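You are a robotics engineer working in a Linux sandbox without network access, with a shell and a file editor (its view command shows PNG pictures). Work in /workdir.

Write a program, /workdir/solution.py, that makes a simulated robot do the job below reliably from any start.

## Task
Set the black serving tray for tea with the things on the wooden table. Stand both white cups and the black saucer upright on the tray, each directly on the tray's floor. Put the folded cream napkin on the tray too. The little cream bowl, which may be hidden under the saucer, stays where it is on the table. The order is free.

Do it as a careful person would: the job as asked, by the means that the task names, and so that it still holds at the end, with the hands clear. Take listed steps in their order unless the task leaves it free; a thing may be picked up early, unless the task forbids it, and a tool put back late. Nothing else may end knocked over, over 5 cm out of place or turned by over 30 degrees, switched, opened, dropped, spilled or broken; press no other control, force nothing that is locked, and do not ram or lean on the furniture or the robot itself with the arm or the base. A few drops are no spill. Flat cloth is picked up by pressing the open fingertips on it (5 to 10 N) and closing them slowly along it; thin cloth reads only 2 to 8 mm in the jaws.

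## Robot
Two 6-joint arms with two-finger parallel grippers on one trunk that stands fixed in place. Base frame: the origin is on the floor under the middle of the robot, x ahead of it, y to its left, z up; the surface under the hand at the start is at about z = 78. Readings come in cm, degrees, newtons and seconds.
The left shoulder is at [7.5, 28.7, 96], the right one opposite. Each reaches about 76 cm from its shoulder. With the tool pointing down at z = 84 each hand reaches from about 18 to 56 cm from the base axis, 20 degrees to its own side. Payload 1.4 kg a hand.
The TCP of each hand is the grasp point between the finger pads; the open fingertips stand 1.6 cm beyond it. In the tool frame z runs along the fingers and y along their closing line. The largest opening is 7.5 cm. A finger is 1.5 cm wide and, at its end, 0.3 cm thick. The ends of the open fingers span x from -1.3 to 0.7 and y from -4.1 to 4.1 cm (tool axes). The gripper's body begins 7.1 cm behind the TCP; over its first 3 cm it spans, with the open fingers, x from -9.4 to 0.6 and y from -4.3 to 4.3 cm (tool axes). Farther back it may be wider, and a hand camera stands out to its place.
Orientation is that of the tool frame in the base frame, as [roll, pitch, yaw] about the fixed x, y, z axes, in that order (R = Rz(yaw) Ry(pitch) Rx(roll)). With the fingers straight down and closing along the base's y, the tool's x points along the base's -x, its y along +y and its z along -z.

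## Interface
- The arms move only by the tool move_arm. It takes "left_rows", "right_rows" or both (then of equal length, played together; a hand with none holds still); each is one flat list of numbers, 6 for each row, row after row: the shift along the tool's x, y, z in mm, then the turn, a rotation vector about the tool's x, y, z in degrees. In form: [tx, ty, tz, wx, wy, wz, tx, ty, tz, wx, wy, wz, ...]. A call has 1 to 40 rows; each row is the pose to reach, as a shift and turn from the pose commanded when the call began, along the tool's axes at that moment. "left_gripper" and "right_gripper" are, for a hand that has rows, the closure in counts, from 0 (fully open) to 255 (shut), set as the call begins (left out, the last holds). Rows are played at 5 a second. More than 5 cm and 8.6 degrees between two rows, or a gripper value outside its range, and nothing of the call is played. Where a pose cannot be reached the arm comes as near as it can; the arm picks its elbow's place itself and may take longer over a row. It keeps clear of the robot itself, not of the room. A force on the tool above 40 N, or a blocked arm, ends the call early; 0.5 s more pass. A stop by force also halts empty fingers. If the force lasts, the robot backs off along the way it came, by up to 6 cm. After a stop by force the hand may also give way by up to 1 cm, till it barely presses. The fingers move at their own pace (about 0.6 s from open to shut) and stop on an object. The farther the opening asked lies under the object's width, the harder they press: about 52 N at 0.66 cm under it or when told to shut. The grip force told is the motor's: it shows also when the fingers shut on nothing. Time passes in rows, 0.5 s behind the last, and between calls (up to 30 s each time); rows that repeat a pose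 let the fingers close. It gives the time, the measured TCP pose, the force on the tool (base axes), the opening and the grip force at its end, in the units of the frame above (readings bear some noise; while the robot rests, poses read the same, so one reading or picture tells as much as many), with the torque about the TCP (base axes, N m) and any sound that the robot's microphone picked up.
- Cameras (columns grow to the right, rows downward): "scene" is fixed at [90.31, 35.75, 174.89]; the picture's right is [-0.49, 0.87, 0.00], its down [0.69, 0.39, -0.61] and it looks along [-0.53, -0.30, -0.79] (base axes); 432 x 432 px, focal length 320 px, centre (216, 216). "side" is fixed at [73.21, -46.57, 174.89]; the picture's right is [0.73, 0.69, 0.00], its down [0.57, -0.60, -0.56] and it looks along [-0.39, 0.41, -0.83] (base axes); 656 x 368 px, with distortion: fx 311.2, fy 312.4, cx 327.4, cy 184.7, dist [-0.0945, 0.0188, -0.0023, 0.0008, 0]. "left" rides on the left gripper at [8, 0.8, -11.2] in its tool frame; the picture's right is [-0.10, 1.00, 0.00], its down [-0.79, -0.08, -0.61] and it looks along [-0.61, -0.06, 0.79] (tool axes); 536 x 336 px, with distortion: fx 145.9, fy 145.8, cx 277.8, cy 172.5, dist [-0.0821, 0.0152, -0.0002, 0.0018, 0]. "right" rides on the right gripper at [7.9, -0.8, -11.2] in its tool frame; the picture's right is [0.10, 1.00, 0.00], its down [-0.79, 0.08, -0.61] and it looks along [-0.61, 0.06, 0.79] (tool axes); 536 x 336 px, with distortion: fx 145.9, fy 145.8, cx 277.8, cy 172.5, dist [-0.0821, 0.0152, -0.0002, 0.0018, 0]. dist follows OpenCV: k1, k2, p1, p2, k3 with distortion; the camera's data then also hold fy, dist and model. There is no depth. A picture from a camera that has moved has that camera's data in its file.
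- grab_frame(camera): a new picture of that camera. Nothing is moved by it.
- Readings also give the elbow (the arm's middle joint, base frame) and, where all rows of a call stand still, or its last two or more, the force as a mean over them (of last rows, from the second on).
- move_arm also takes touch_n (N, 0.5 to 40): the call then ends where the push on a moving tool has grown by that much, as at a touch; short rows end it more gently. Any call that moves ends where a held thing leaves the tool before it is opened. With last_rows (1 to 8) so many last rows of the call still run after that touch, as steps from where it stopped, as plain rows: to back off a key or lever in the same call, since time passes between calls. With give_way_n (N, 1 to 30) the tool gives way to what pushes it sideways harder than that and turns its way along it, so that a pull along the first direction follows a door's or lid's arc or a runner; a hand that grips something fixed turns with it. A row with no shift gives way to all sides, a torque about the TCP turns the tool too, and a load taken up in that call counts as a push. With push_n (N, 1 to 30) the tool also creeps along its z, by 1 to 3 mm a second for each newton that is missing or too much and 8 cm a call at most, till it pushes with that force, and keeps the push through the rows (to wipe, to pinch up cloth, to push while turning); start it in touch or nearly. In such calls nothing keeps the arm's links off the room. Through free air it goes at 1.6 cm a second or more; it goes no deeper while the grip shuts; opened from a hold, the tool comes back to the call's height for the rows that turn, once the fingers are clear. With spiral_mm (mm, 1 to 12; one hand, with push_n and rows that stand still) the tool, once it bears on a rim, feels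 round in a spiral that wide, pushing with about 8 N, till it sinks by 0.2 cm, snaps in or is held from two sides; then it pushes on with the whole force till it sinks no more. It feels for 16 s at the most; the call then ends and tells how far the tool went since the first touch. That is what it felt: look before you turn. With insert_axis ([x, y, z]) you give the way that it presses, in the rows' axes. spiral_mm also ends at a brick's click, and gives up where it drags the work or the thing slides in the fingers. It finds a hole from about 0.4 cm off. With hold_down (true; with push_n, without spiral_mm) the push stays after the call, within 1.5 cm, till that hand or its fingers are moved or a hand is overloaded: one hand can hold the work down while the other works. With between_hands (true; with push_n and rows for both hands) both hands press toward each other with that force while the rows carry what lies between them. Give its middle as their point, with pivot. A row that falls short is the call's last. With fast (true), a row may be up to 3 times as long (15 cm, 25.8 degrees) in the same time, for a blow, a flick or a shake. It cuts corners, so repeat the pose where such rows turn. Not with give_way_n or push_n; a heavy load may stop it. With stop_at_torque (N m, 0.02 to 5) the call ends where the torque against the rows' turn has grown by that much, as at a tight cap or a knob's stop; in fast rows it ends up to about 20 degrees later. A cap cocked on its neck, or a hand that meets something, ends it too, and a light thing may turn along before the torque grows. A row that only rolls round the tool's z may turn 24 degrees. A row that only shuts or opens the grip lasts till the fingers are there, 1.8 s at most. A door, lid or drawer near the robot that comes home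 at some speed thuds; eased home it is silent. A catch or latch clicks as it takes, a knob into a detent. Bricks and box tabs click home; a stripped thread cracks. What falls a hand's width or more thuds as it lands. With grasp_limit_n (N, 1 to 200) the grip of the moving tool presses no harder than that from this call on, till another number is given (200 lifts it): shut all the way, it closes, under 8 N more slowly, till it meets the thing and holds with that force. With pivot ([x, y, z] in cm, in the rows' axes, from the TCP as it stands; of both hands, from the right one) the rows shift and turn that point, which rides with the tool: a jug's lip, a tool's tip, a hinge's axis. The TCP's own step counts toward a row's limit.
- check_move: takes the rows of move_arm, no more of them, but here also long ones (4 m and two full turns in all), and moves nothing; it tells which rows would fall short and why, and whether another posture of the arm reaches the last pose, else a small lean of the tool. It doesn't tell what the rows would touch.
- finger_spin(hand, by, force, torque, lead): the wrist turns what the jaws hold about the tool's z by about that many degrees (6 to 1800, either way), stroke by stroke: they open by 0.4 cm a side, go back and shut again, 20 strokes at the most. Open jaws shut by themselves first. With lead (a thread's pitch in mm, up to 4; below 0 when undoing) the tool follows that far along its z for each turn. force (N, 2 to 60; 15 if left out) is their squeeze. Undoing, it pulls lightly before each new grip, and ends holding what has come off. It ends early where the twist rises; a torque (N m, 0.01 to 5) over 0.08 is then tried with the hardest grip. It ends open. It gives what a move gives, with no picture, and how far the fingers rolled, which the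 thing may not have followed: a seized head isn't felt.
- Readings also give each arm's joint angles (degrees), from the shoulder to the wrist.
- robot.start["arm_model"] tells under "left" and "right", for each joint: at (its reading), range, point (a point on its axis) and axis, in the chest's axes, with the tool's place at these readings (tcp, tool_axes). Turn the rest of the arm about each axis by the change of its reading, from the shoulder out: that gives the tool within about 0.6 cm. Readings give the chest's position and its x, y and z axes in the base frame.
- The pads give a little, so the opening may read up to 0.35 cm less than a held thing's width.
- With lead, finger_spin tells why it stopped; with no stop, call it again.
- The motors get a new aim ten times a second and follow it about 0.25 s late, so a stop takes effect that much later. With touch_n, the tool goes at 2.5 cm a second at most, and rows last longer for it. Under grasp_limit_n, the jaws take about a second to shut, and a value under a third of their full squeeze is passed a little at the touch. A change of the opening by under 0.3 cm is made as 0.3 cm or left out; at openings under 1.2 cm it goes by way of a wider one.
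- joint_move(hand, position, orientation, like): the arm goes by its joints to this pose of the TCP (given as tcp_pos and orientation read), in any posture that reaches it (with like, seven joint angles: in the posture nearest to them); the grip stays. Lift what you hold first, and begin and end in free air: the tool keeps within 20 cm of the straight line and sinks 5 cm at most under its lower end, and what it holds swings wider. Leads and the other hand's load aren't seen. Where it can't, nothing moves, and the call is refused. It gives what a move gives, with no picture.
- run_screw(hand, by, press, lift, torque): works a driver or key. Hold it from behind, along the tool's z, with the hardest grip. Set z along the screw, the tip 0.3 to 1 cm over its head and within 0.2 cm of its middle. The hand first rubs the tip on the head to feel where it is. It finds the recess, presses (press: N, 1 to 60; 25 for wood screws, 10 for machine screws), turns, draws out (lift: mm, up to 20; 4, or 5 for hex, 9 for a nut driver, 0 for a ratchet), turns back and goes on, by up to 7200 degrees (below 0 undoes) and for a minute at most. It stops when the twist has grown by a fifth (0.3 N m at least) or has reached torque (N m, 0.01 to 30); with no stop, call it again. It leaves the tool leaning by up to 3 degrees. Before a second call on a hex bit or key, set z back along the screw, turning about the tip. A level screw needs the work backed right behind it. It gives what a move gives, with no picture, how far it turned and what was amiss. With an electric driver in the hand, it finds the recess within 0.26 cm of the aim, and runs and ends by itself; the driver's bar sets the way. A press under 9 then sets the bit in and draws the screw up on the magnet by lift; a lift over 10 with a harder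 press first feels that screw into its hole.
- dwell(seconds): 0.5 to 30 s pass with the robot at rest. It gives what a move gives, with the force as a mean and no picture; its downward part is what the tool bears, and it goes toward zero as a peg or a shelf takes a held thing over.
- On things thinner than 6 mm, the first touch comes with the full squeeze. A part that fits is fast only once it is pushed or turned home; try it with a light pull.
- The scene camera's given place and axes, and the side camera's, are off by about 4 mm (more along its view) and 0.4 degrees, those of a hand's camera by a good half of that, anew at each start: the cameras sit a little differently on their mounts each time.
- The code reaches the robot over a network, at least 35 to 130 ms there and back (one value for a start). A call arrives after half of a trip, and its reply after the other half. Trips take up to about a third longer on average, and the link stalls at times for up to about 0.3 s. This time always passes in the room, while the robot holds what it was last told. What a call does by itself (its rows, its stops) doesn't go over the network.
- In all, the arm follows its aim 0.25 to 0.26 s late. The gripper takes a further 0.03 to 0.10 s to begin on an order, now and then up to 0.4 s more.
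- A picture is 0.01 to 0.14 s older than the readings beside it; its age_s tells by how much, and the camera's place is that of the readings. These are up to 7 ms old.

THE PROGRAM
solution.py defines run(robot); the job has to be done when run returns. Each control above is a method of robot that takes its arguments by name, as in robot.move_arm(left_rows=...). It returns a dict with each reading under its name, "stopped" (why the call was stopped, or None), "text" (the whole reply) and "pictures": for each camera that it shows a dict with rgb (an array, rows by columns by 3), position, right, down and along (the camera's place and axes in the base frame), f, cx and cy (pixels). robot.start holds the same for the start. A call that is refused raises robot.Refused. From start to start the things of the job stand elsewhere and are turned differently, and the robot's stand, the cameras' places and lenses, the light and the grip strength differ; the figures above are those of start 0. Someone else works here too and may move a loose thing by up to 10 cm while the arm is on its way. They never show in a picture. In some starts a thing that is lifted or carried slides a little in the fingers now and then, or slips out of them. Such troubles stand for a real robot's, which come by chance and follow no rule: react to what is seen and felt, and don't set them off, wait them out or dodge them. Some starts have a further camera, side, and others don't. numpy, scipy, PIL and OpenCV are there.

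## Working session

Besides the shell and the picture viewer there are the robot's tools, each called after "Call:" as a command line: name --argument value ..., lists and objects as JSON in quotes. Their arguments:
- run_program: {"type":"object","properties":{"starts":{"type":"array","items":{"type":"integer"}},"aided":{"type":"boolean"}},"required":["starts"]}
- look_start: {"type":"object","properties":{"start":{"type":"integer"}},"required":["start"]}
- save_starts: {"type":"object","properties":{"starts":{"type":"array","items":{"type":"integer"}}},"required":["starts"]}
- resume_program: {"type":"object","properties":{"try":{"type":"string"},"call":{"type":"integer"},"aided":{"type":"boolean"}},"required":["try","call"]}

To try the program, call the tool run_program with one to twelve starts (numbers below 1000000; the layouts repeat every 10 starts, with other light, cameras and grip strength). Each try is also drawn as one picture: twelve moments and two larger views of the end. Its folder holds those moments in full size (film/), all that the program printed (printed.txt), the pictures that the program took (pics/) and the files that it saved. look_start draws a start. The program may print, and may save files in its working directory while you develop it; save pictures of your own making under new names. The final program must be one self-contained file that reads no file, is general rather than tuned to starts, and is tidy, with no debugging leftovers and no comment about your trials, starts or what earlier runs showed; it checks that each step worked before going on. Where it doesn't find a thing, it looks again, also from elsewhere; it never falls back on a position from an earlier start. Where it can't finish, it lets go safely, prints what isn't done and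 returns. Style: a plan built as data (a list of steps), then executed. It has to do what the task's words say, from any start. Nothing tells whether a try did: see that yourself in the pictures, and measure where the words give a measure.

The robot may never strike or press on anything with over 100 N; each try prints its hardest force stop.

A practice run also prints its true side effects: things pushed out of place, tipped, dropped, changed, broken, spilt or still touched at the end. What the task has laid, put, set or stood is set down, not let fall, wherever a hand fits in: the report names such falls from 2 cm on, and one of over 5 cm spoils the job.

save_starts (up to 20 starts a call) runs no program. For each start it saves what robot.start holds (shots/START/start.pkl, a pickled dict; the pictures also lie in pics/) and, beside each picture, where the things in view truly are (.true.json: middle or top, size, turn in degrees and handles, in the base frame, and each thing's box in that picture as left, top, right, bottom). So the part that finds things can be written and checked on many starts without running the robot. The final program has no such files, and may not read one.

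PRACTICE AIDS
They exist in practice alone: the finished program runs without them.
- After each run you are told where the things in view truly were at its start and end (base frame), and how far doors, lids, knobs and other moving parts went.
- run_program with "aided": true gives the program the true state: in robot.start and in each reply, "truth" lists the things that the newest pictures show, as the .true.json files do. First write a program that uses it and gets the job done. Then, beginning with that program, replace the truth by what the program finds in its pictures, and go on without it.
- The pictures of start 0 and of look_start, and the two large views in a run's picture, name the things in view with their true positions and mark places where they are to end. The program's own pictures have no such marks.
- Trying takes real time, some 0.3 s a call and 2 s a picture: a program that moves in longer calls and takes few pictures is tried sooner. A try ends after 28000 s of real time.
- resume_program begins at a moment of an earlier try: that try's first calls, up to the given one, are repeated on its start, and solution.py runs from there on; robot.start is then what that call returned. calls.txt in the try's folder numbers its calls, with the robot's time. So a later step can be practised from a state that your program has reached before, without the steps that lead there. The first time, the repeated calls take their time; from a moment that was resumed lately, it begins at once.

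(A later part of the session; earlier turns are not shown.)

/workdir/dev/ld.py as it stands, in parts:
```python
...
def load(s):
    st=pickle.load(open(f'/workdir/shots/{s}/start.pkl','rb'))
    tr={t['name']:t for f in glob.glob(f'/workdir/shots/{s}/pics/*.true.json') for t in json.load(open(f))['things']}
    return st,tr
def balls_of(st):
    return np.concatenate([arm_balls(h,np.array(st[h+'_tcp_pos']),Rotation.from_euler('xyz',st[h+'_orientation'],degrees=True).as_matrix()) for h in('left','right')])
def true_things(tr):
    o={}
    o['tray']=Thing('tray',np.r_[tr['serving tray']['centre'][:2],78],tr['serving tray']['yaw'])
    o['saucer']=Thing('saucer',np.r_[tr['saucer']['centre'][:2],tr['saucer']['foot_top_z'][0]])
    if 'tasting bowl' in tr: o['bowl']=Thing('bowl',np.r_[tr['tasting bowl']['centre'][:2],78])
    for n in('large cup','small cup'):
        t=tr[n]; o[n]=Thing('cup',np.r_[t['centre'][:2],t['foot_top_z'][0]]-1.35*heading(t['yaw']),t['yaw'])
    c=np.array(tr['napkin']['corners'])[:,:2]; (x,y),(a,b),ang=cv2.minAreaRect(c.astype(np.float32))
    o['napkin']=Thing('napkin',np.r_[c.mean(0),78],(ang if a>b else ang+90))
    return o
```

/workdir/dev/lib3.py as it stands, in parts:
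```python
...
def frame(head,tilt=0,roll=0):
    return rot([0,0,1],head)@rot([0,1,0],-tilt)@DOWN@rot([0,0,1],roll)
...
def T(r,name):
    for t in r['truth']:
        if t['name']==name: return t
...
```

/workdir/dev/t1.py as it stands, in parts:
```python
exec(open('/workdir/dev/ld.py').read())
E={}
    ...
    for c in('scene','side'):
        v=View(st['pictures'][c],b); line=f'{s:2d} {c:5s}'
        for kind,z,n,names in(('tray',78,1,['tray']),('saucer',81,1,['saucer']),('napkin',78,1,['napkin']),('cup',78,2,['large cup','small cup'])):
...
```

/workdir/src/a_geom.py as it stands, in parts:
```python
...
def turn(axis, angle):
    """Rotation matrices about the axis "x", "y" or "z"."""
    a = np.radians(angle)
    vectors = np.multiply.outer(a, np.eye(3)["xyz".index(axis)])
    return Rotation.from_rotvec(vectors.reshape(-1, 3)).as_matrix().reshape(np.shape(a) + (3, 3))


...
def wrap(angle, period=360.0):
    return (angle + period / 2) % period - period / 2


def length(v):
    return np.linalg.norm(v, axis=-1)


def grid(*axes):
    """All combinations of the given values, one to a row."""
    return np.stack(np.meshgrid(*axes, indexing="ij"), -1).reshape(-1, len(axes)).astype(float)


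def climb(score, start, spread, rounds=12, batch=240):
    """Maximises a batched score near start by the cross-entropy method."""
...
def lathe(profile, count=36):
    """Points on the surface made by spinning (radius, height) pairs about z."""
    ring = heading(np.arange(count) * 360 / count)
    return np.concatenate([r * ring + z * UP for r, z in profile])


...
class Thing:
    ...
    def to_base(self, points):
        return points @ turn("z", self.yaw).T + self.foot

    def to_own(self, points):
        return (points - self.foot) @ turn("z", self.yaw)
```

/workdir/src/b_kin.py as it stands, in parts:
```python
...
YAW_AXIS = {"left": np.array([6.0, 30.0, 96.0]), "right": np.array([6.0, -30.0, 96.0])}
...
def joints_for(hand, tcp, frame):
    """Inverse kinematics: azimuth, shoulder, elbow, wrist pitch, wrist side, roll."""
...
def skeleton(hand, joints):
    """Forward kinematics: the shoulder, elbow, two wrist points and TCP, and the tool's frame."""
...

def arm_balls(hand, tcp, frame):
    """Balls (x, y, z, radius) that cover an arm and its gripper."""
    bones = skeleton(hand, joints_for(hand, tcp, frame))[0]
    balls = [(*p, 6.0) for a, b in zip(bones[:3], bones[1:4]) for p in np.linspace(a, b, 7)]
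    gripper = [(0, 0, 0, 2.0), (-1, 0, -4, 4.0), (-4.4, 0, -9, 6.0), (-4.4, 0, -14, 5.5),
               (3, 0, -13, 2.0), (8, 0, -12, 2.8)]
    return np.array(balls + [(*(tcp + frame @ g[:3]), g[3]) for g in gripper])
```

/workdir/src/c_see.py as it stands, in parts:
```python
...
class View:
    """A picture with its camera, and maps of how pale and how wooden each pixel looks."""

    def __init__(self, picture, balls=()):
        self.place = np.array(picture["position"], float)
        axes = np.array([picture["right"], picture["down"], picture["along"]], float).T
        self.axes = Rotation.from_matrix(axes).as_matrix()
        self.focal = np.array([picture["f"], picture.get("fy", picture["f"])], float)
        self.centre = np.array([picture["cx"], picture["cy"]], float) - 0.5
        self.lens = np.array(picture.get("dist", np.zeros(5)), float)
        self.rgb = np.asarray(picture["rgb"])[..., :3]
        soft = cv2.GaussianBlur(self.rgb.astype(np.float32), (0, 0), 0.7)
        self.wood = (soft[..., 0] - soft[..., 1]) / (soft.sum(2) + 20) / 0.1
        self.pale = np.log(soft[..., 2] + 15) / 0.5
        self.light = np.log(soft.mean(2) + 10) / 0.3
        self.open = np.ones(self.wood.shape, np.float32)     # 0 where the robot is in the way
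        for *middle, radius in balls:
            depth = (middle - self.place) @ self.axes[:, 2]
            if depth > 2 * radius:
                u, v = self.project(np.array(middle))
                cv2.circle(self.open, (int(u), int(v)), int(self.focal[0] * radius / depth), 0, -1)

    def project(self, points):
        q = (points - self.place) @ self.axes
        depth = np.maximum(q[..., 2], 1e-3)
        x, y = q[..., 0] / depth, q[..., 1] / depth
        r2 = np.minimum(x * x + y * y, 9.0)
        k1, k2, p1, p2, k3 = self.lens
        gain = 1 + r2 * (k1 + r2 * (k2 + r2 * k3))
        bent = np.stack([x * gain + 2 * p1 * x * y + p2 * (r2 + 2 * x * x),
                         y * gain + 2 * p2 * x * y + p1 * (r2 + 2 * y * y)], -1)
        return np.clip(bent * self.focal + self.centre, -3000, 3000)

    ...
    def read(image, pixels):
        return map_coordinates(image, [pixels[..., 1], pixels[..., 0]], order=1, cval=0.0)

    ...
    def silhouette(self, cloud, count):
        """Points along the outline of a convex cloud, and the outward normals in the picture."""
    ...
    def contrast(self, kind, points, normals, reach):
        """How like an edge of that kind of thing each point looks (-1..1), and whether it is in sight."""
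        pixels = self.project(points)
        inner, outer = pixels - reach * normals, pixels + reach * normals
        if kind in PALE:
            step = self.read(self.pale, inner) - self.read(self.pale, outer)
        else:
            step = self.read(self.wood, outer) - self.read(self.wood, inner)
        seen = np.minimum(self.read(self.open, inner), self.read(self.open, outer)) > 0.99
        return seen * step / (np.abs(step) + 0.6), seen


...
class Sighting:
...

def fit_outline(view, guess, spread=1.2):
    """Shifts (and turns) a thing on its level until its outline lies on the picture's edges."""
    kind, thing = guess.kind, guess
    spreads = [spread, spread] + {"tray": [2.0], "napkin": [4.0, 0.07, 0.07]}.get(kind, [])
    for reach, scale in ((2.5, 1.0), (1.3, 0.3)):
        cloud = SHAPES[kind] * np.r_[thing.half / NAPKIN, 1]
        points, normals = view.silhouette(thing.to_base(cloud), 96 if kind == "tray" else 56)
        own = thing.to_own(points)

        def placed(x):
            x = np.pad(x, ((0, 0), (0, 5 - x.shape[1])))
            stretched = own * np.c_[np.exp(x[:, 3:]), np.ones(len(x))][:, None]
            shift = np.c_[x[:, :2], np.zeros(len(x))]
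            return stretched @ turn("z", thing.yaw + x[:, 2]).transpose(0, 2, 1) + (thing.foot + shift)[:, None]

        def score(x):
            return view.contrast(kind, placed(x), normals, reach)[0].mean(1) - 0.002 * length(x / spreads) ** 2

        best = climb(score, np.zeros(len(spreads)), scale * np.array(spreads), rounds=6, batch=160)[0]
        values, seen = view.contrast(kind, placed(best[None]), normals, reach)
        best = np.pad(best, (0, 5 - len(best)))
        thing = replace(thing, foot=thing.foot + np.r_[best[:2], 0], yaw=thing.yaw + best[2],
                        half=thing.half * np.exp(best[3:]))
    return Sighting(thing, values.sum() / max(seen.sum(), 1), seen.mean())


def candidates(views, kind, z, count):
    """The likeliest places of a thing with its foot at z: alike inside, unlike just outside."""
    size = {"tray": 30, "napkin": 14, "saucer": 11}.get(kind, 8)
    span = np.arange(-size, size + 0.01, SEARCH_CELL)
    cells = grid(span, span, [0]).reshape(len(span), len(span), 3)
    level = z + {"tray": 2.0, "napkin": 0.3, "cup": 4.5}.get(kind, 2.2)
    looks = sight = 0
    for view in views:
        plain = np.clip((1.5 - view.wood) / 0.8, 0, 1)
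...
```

```bash
cd /workdir/src; python3 - <<'EOF'
s=open('b_kin.py').read()
s=s[:s.index('def arm_balls')]
s+='''def slack(hand, tcp, frame):
    """Degrees left before a joint ends, or the arm is too stretched or too folded to be trusted."""
    _, _, elbow, wrist, side, roll = np.moveaxis(joints_for(hand, tcp, frame), -1, 0)
    return np.min(np.broadcast_arrays(elbow - 36, 150 - elbow, 84 - abs(wrist), 75 - abs(side), 112 - abs(roll),
                                      4 * (length((tcp - YAW_AXIS[hand])[..., :2]) - 19)), axis=0)


def overhead(hand, tcp, frame, z):
    """The TCP raised to z, and drawn toward the shoulder as far as the arm needs."""
    inward = YAW_AXIS[hand] - tcp
    inward = np.r_[inward[:2] / length(inward[:2]), 0]
    places = np.r_[tcp[:2], max(z, tcp[2])] + np.arange(20)[:, None] * inward
    return places[np.minimum(slack(hand, places, frame), 6).argmax()]


def gripper_parts(opening):
    """The gripper as convex clouds in the tool's frame: two fingers, body, housing, camera."""
    finger = np.array([(x, opening / 2 + y, 1.6 - back) for back in np.linspace(0, 7.5, 5)
                       for x in (0.7, -1.3 - 0.35 * back) for y in (0, 0.3 + 0.32 * back)])
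    body = grid([0.6, -2.7, -6.0, -9.4], [-4.3, 0, 4.3], [-7.1, -10.1])
    housing = lathe([(4.3, -13.0), (4.3, -18.0)], 8) + (-4.4, 0, 0)
    camera = grid([6.8, 10.2], [-2.2, 2.2], [-10.6, -13.8])
    return [finger, finger * (1, -1, 1), body, housing, camera]


def arm_parts(hand, tcp, frame, opening):
    """A whole arm as convex clouds in the base frame."""
    bones = skeleton(hand, joints_for(hand, tcp, frame))[0]
    ball = lathe([(4.2, -4.2), (6.0, 0.0), (4.2, 4.2)], 8)
    bones[4] = tcp + frame @ (-4.4, 0, -14)
    return ([np.r_[a + ball, b + ball] for a, b in zip(bones, bones[1:])]
            + [tcp + part @ frame.T for part in gripper_parts(opening)])
'''
open('b_kin.py','w').write(s)

s=open('c_see.py').read()
s=s.replace('def __init__(self, picture, balls=()):','def __init__(self, picture, in_the_way=()):')
a=s.index('        for *middle, radius in balls'); b=s.index('    def project(self')
s=s[:a]+'''        for cloud in in_the_way:
            self.cover(cloud)

    def cover(self, cloud):
        """Marks what lies behind a convex cloud as out of sight."""
        cloud = cloud[(cloud - self.place) @ self.axes[:, 2] > 1]
        if len(cloud) > 2:
            hull = cv2.convexHull(np.round(self.project(cloud)).astype(np.int32))
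            cv2.fillConvexPoly(self.open, hull, 0)
            cv2.polylines(self.open, [hull], True, 0, 3)

'''+s[b:]
s=s.replace('''            step = self.read(self.wood, outer) - self.read(self.wood, inner)
''','''            step = self.read(self.dark, inner) - self.read(self.dark, outer)
''')
s=s.replace('''        self.open = np.ones(''','''        self.dark = -self.wood - 0.35 * self.light
        self.open = np.ones(''')
open('c_see.py','w').write(s)

s=open('/workdir/dev/ld.py').read()
a=s.index('def balls_of'); b=s.index('def true_things')
s=s[:a]+'''def pose_of(st,h): return np.array(st[h+'_tcp_pos']),Rotation.from_euler('xyz',st[h+'_orientation'],degrees=True).as_matrix()
def balls_of(st): return [c for h in('left','right') for c in arm_parts(h,*pose_of(st,h),st[h+'_width'])]
'''+s[b:]
open('/workdir/dev/ld.py','w').write(s)
EOF
cat > /workdir/dev/t2.py <<'EOF'
exec(open('/workdir/dev/ld.py').read())
for lam in (0,0.35,0.7):
  R={}; Q={}
  for s in range(20):
    st,tr=load(s); T=true_things(tr); b=balls_of(st)
    for c in('scene','side'):
        v=View(st['pictures'][c],b); v.dark=-v.wood-lam*v.light; e={}
        for n,t in T.items():
            if n=='bowl': continue
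            f=fit_outline(v,replace(t,foot=t.foot+[0.5,-0.5,0])); e[n]=np.r_[(f.thing.foot-t.foot)[:2],wrap(f.thing.yaw-t.yaw,180)]; Q.setdefault(n,[]).append(f.quality)
        m=np.mean([e[n] for n in('napkin','large cup','small cup')],0); m[2]=0
        for n in e: R.setdefault(n,[]).append(e[n]-m)
  print(lam)
  for n in R: a=np.array(R[n]); print('  ',n,'mean',a.mean(0),'sd',a.std(0),'max',abs(a).max(0),'q',np.round([min(Q[n]),np.mean(Q[n])],2))
EOF
cd /workdir/dev; python3 t2.py
```

```text
0
   tray mean [ 0.19 -0.17  0.59] sd [0.33 0.25 0.56] max [1.88 0.83 1.94] q [0.37 0.62]
   saucer mean [ 0.24 -0.07  0.  ] sd [0.21 0.36 0.  ] max [0.92 0.82 0.  ] q [0.58 0.68]
   large cup mean [-0.13 -0.09  0.  ] sd [0.22 0.23 0.  ] max [0.59 0.65 0.  ] q [0.63 0.72]
   small cup mean [ 0.12 -0.07  0.  ] sd [0.2  0.33 0.  ] max [0.58 1.06 0.  ] q [0.7  0.79]
   napkin mean [ 0.01  0.16 -0.04] sd [0.18 0.21 0.37] max [0.44 0.56 0.9 ] q [0.71 0.79]
0.35
   tray mean [ 0.14 -0.29  0.24] sd [0.55 0.27 0.42] max [2.84 0.93 1.27] q [0.44 0.66]
   saucer mean [ 0.12 -0.16  0.  ] sd [0.33 0.36 0.  ] max [0.9  0.91 0.  ] q [0.51 0.63]
   large cup mean [-0.13 -0.09  0.  ] sd [0.22 0.23 0.  ] max [0.59 0.65 0.  ] q [0.63 0.72]
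   small cup mean [ 0.12 -0.07  0.  ] sd [0.2  0.33 0.  ] max [0.58 1.06 0.  ] q [0.7  0.79]
   napkin mean [ 0.01  0.16 -0.04] sd [0.18 0.21 0.37] max [0.44 0.56 0.9 ] q [0.71 0.79]
0.7
   tray mean [ 0.25 -0.5   0.1 ] sd [0.59 0.53 0.65] max [2.82 3.15 2.01] q [0.49 0.68]
   saucer mean [ 0.01 -0.12  0.  ] sd [0.41 0.49 0.  ] max [1.02 0.98 0.  ] q [0.42 0.58]
   large cup mean [-0.13 -0.09  0.  ] sd [0.22 0.23 0.  ] max [0.59 0.65 0.  ] q [0.63 0.72]
   small cup mean [ 0.12 -0.07  0.  ] sd [0.2  0.33 0.  ] max [0.58 1.06 0.  ] q [0.7  0.79]
   napkin mean [ 0.01  0.16 -0.04] sd [0.18 0.21 0.37] max [0.44 0.56 0.9 ] q [0.71 0.79]
```

```bash
cd /workdir/dev; cat > t3.py <<'EOF'
exec(open('/workdir/dev/ld.py').read())
ims=[]
for s,c in((14,'scene'),(14,'side'),(4,'side'),(0,'side')):
    st,tr=load(s); T=true_things(tr); v=View(st['pictures'][c],balls_of(st)); t=T['tray']
    u=v.project(t.foot).astype(int); sl=np.s_[u[1]-70:u[1]+70,u[0]-70:u[0]+70]
    a=cv2.resize((255*(v.rgb[sl][...,::-1]/255)**0.7).astype(np.uint8),None,fx=2.8,fy=2.8,interpolation=cv2.INTER_CUBIC)
    b=cv2.cvtColor(cv2.resize(np.clip(v.wood[sl]*90+30,0,255).astype(np.uint8),None,fx=2.8,fy=2.8),cv2.COLOR_GRAY2BGR)
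    f=fit_outline(v,t); p,n=v.silhouette(f.thing.to_base(SHAPES['tray']),96)
    for q in v.project(p): cv2.circle(b,tuple(((q-u+70.5)*2.8).astype(int)),1,(0,255,0),-1)
    ims.append(np.vstack([a,b]))
cv2.imwrite('../pics/m1.png',np.hstack(ims))
EOF
python3 t3.py
```

```text
(no output)
```

View /workdir/pics/m1.png

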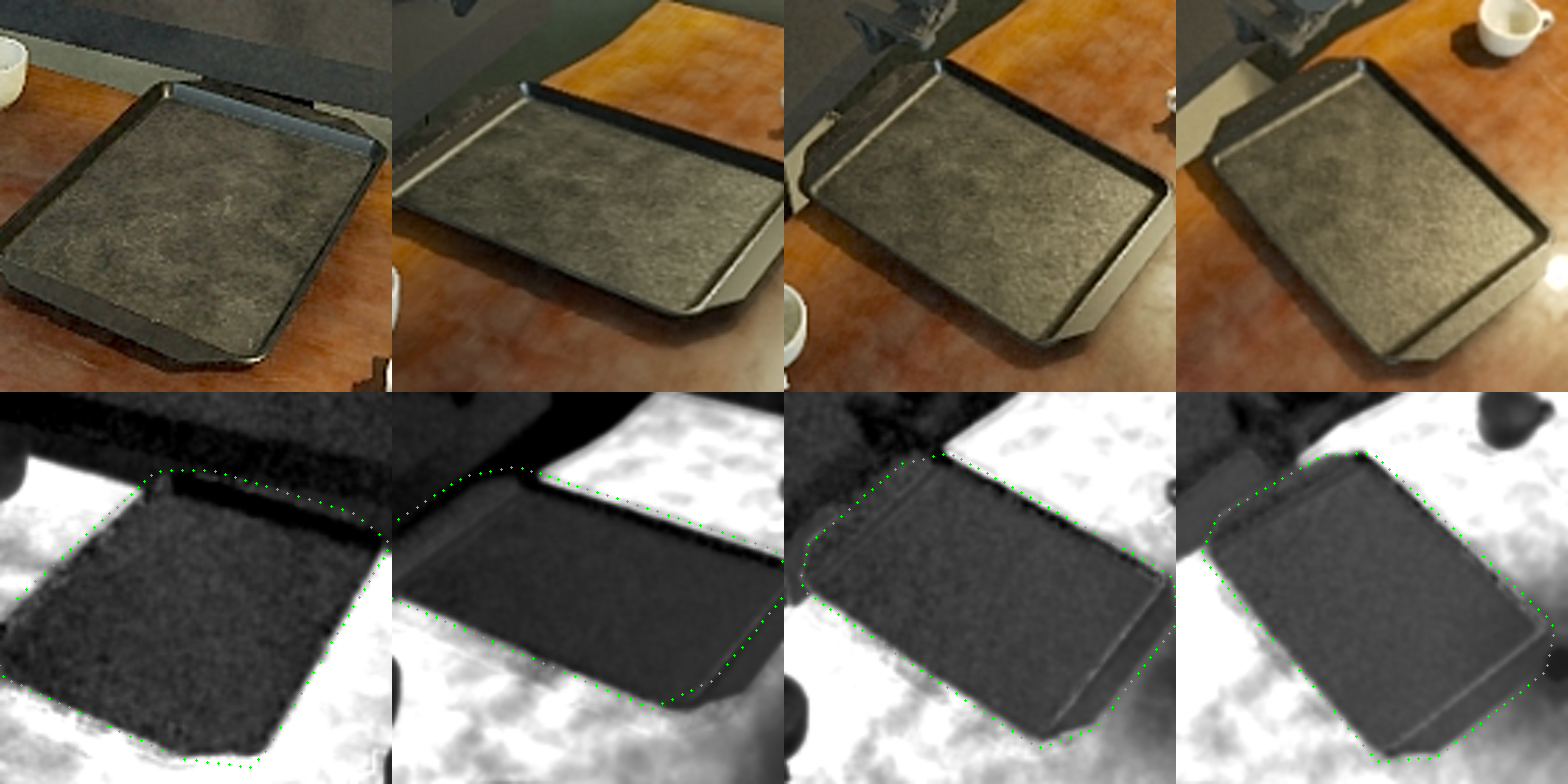

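```bash
cd /workdir/src; python3 - <<'EOF'
s=open('c_see.py').read()
s=s.replace('''        self.dark = -self.wood - 0.35 * self.light
''','')
s=s.replace("step = self.read(self.dark, inner) - self.read(self.dark, outer)","step = 1.5 * (self.read(self.wood, outer) - self.read(self.wood, inner))")
a=s.index('def fit_outline'); b=s.index('def candidates')
s=s[:a]+'''def fit_outline(view, guess):
    """Shifts, sizes and turns a thing on its level until its outline lies on the picture's edges."""
    kind, thing, size = guess.kind, guess, np.ones(3)
    spread = np.array([1.2, 1.2] + {"tray": [0.015, 2.0], "napkin": [0.05, 4.0, 0.05]}.get(kind, [0.025]))
    cloud = SHAPES[kind] * np.r_[guess.half / NAPKIN, 1]

    def unpack(x):
        x = np.pad(x, ((0, 0), (0, 5 - x.shape[1])))
        none = np.zeros(len(x))
        return np.c_[x[:, :2], none], np.exp(np.c_[x[:, 2] + x[:, 4], x[:, 2] - x[:, 4], none]), x[:, 3]

    for reach, share in ((2.5, 1.0), (1.4, 0.3)):
        points, normals = view.silhouette(thing.to_base(cloud * size), 96 if kind == "tray" else 56)
        own = thing.to_own(points)

        def edges(x):
            shift, stretch, yaw = unpack(x)
            moved = (own * stretch[:, None]) @ turn("z", thing.yaw + yaw).transpose(0, 2, 1)
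            return view.contrast(kind, moved + (thing.foot + shift)[:, None], normals, reach)

        best = climb(lambda x: edges(x)[0].mean(1) - 0.003 * length(x / spread) ** 2,
                     np.zeros(len(spread)), share * spread, rounds=6, batch=200)[0]
        values, seen = edges(best[None])
        shift, stretch, yaw = (part[0] for part in unpack(best[None]))
        thing, size = replace(thing, foot=thing.foot + shift, yaw=thing.yaw + yaw), size * stretch
    if kind == "napkin":
        thing.half = guess.half * size[:2]
    return Sighting(thing, values.sum() / max(seen.sum(), 1), seen.mean())


'''+s[b:]
open('c_see.py','w').write(s)
EOF
cd /workdir/dev; sed -i 's/for lam in (0,0.35,0.7)/for lam in (0,)/; s/ v.dark=-v.wood-lam\*v.light;//' t2.py; python3 t2.py
```

```text
0
   tray mean [ 0.34 -0.25  0.31] sd [0.32 0.24 0.58] max [1.39 0.9  1.69] q [0.55 0.74]
   saucer mean [ 0.18 -0.05  0.  ] sd [0.2  0.32 0.  ] max [0.89 0.88 0.  ] q [0.71 0.78]
   large cup mean [-0.1 -0.1  0. ] sd [0.21 0.23 0.  ] max [0.58 0.67 0.  ] q [0.74 0.79]
   small cup mean [ 0.09 -0.07  0.  ] sd [0.19 0.33 0.  ] max [0.59 1.03 0.  ] q [0.71 0.79]
   napkin mean [ 0.01  0.17 -0.02] sd [0.18 0.19 0.33] max [0.43 0.55 0.88] q [0.72 0.8 ]
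```

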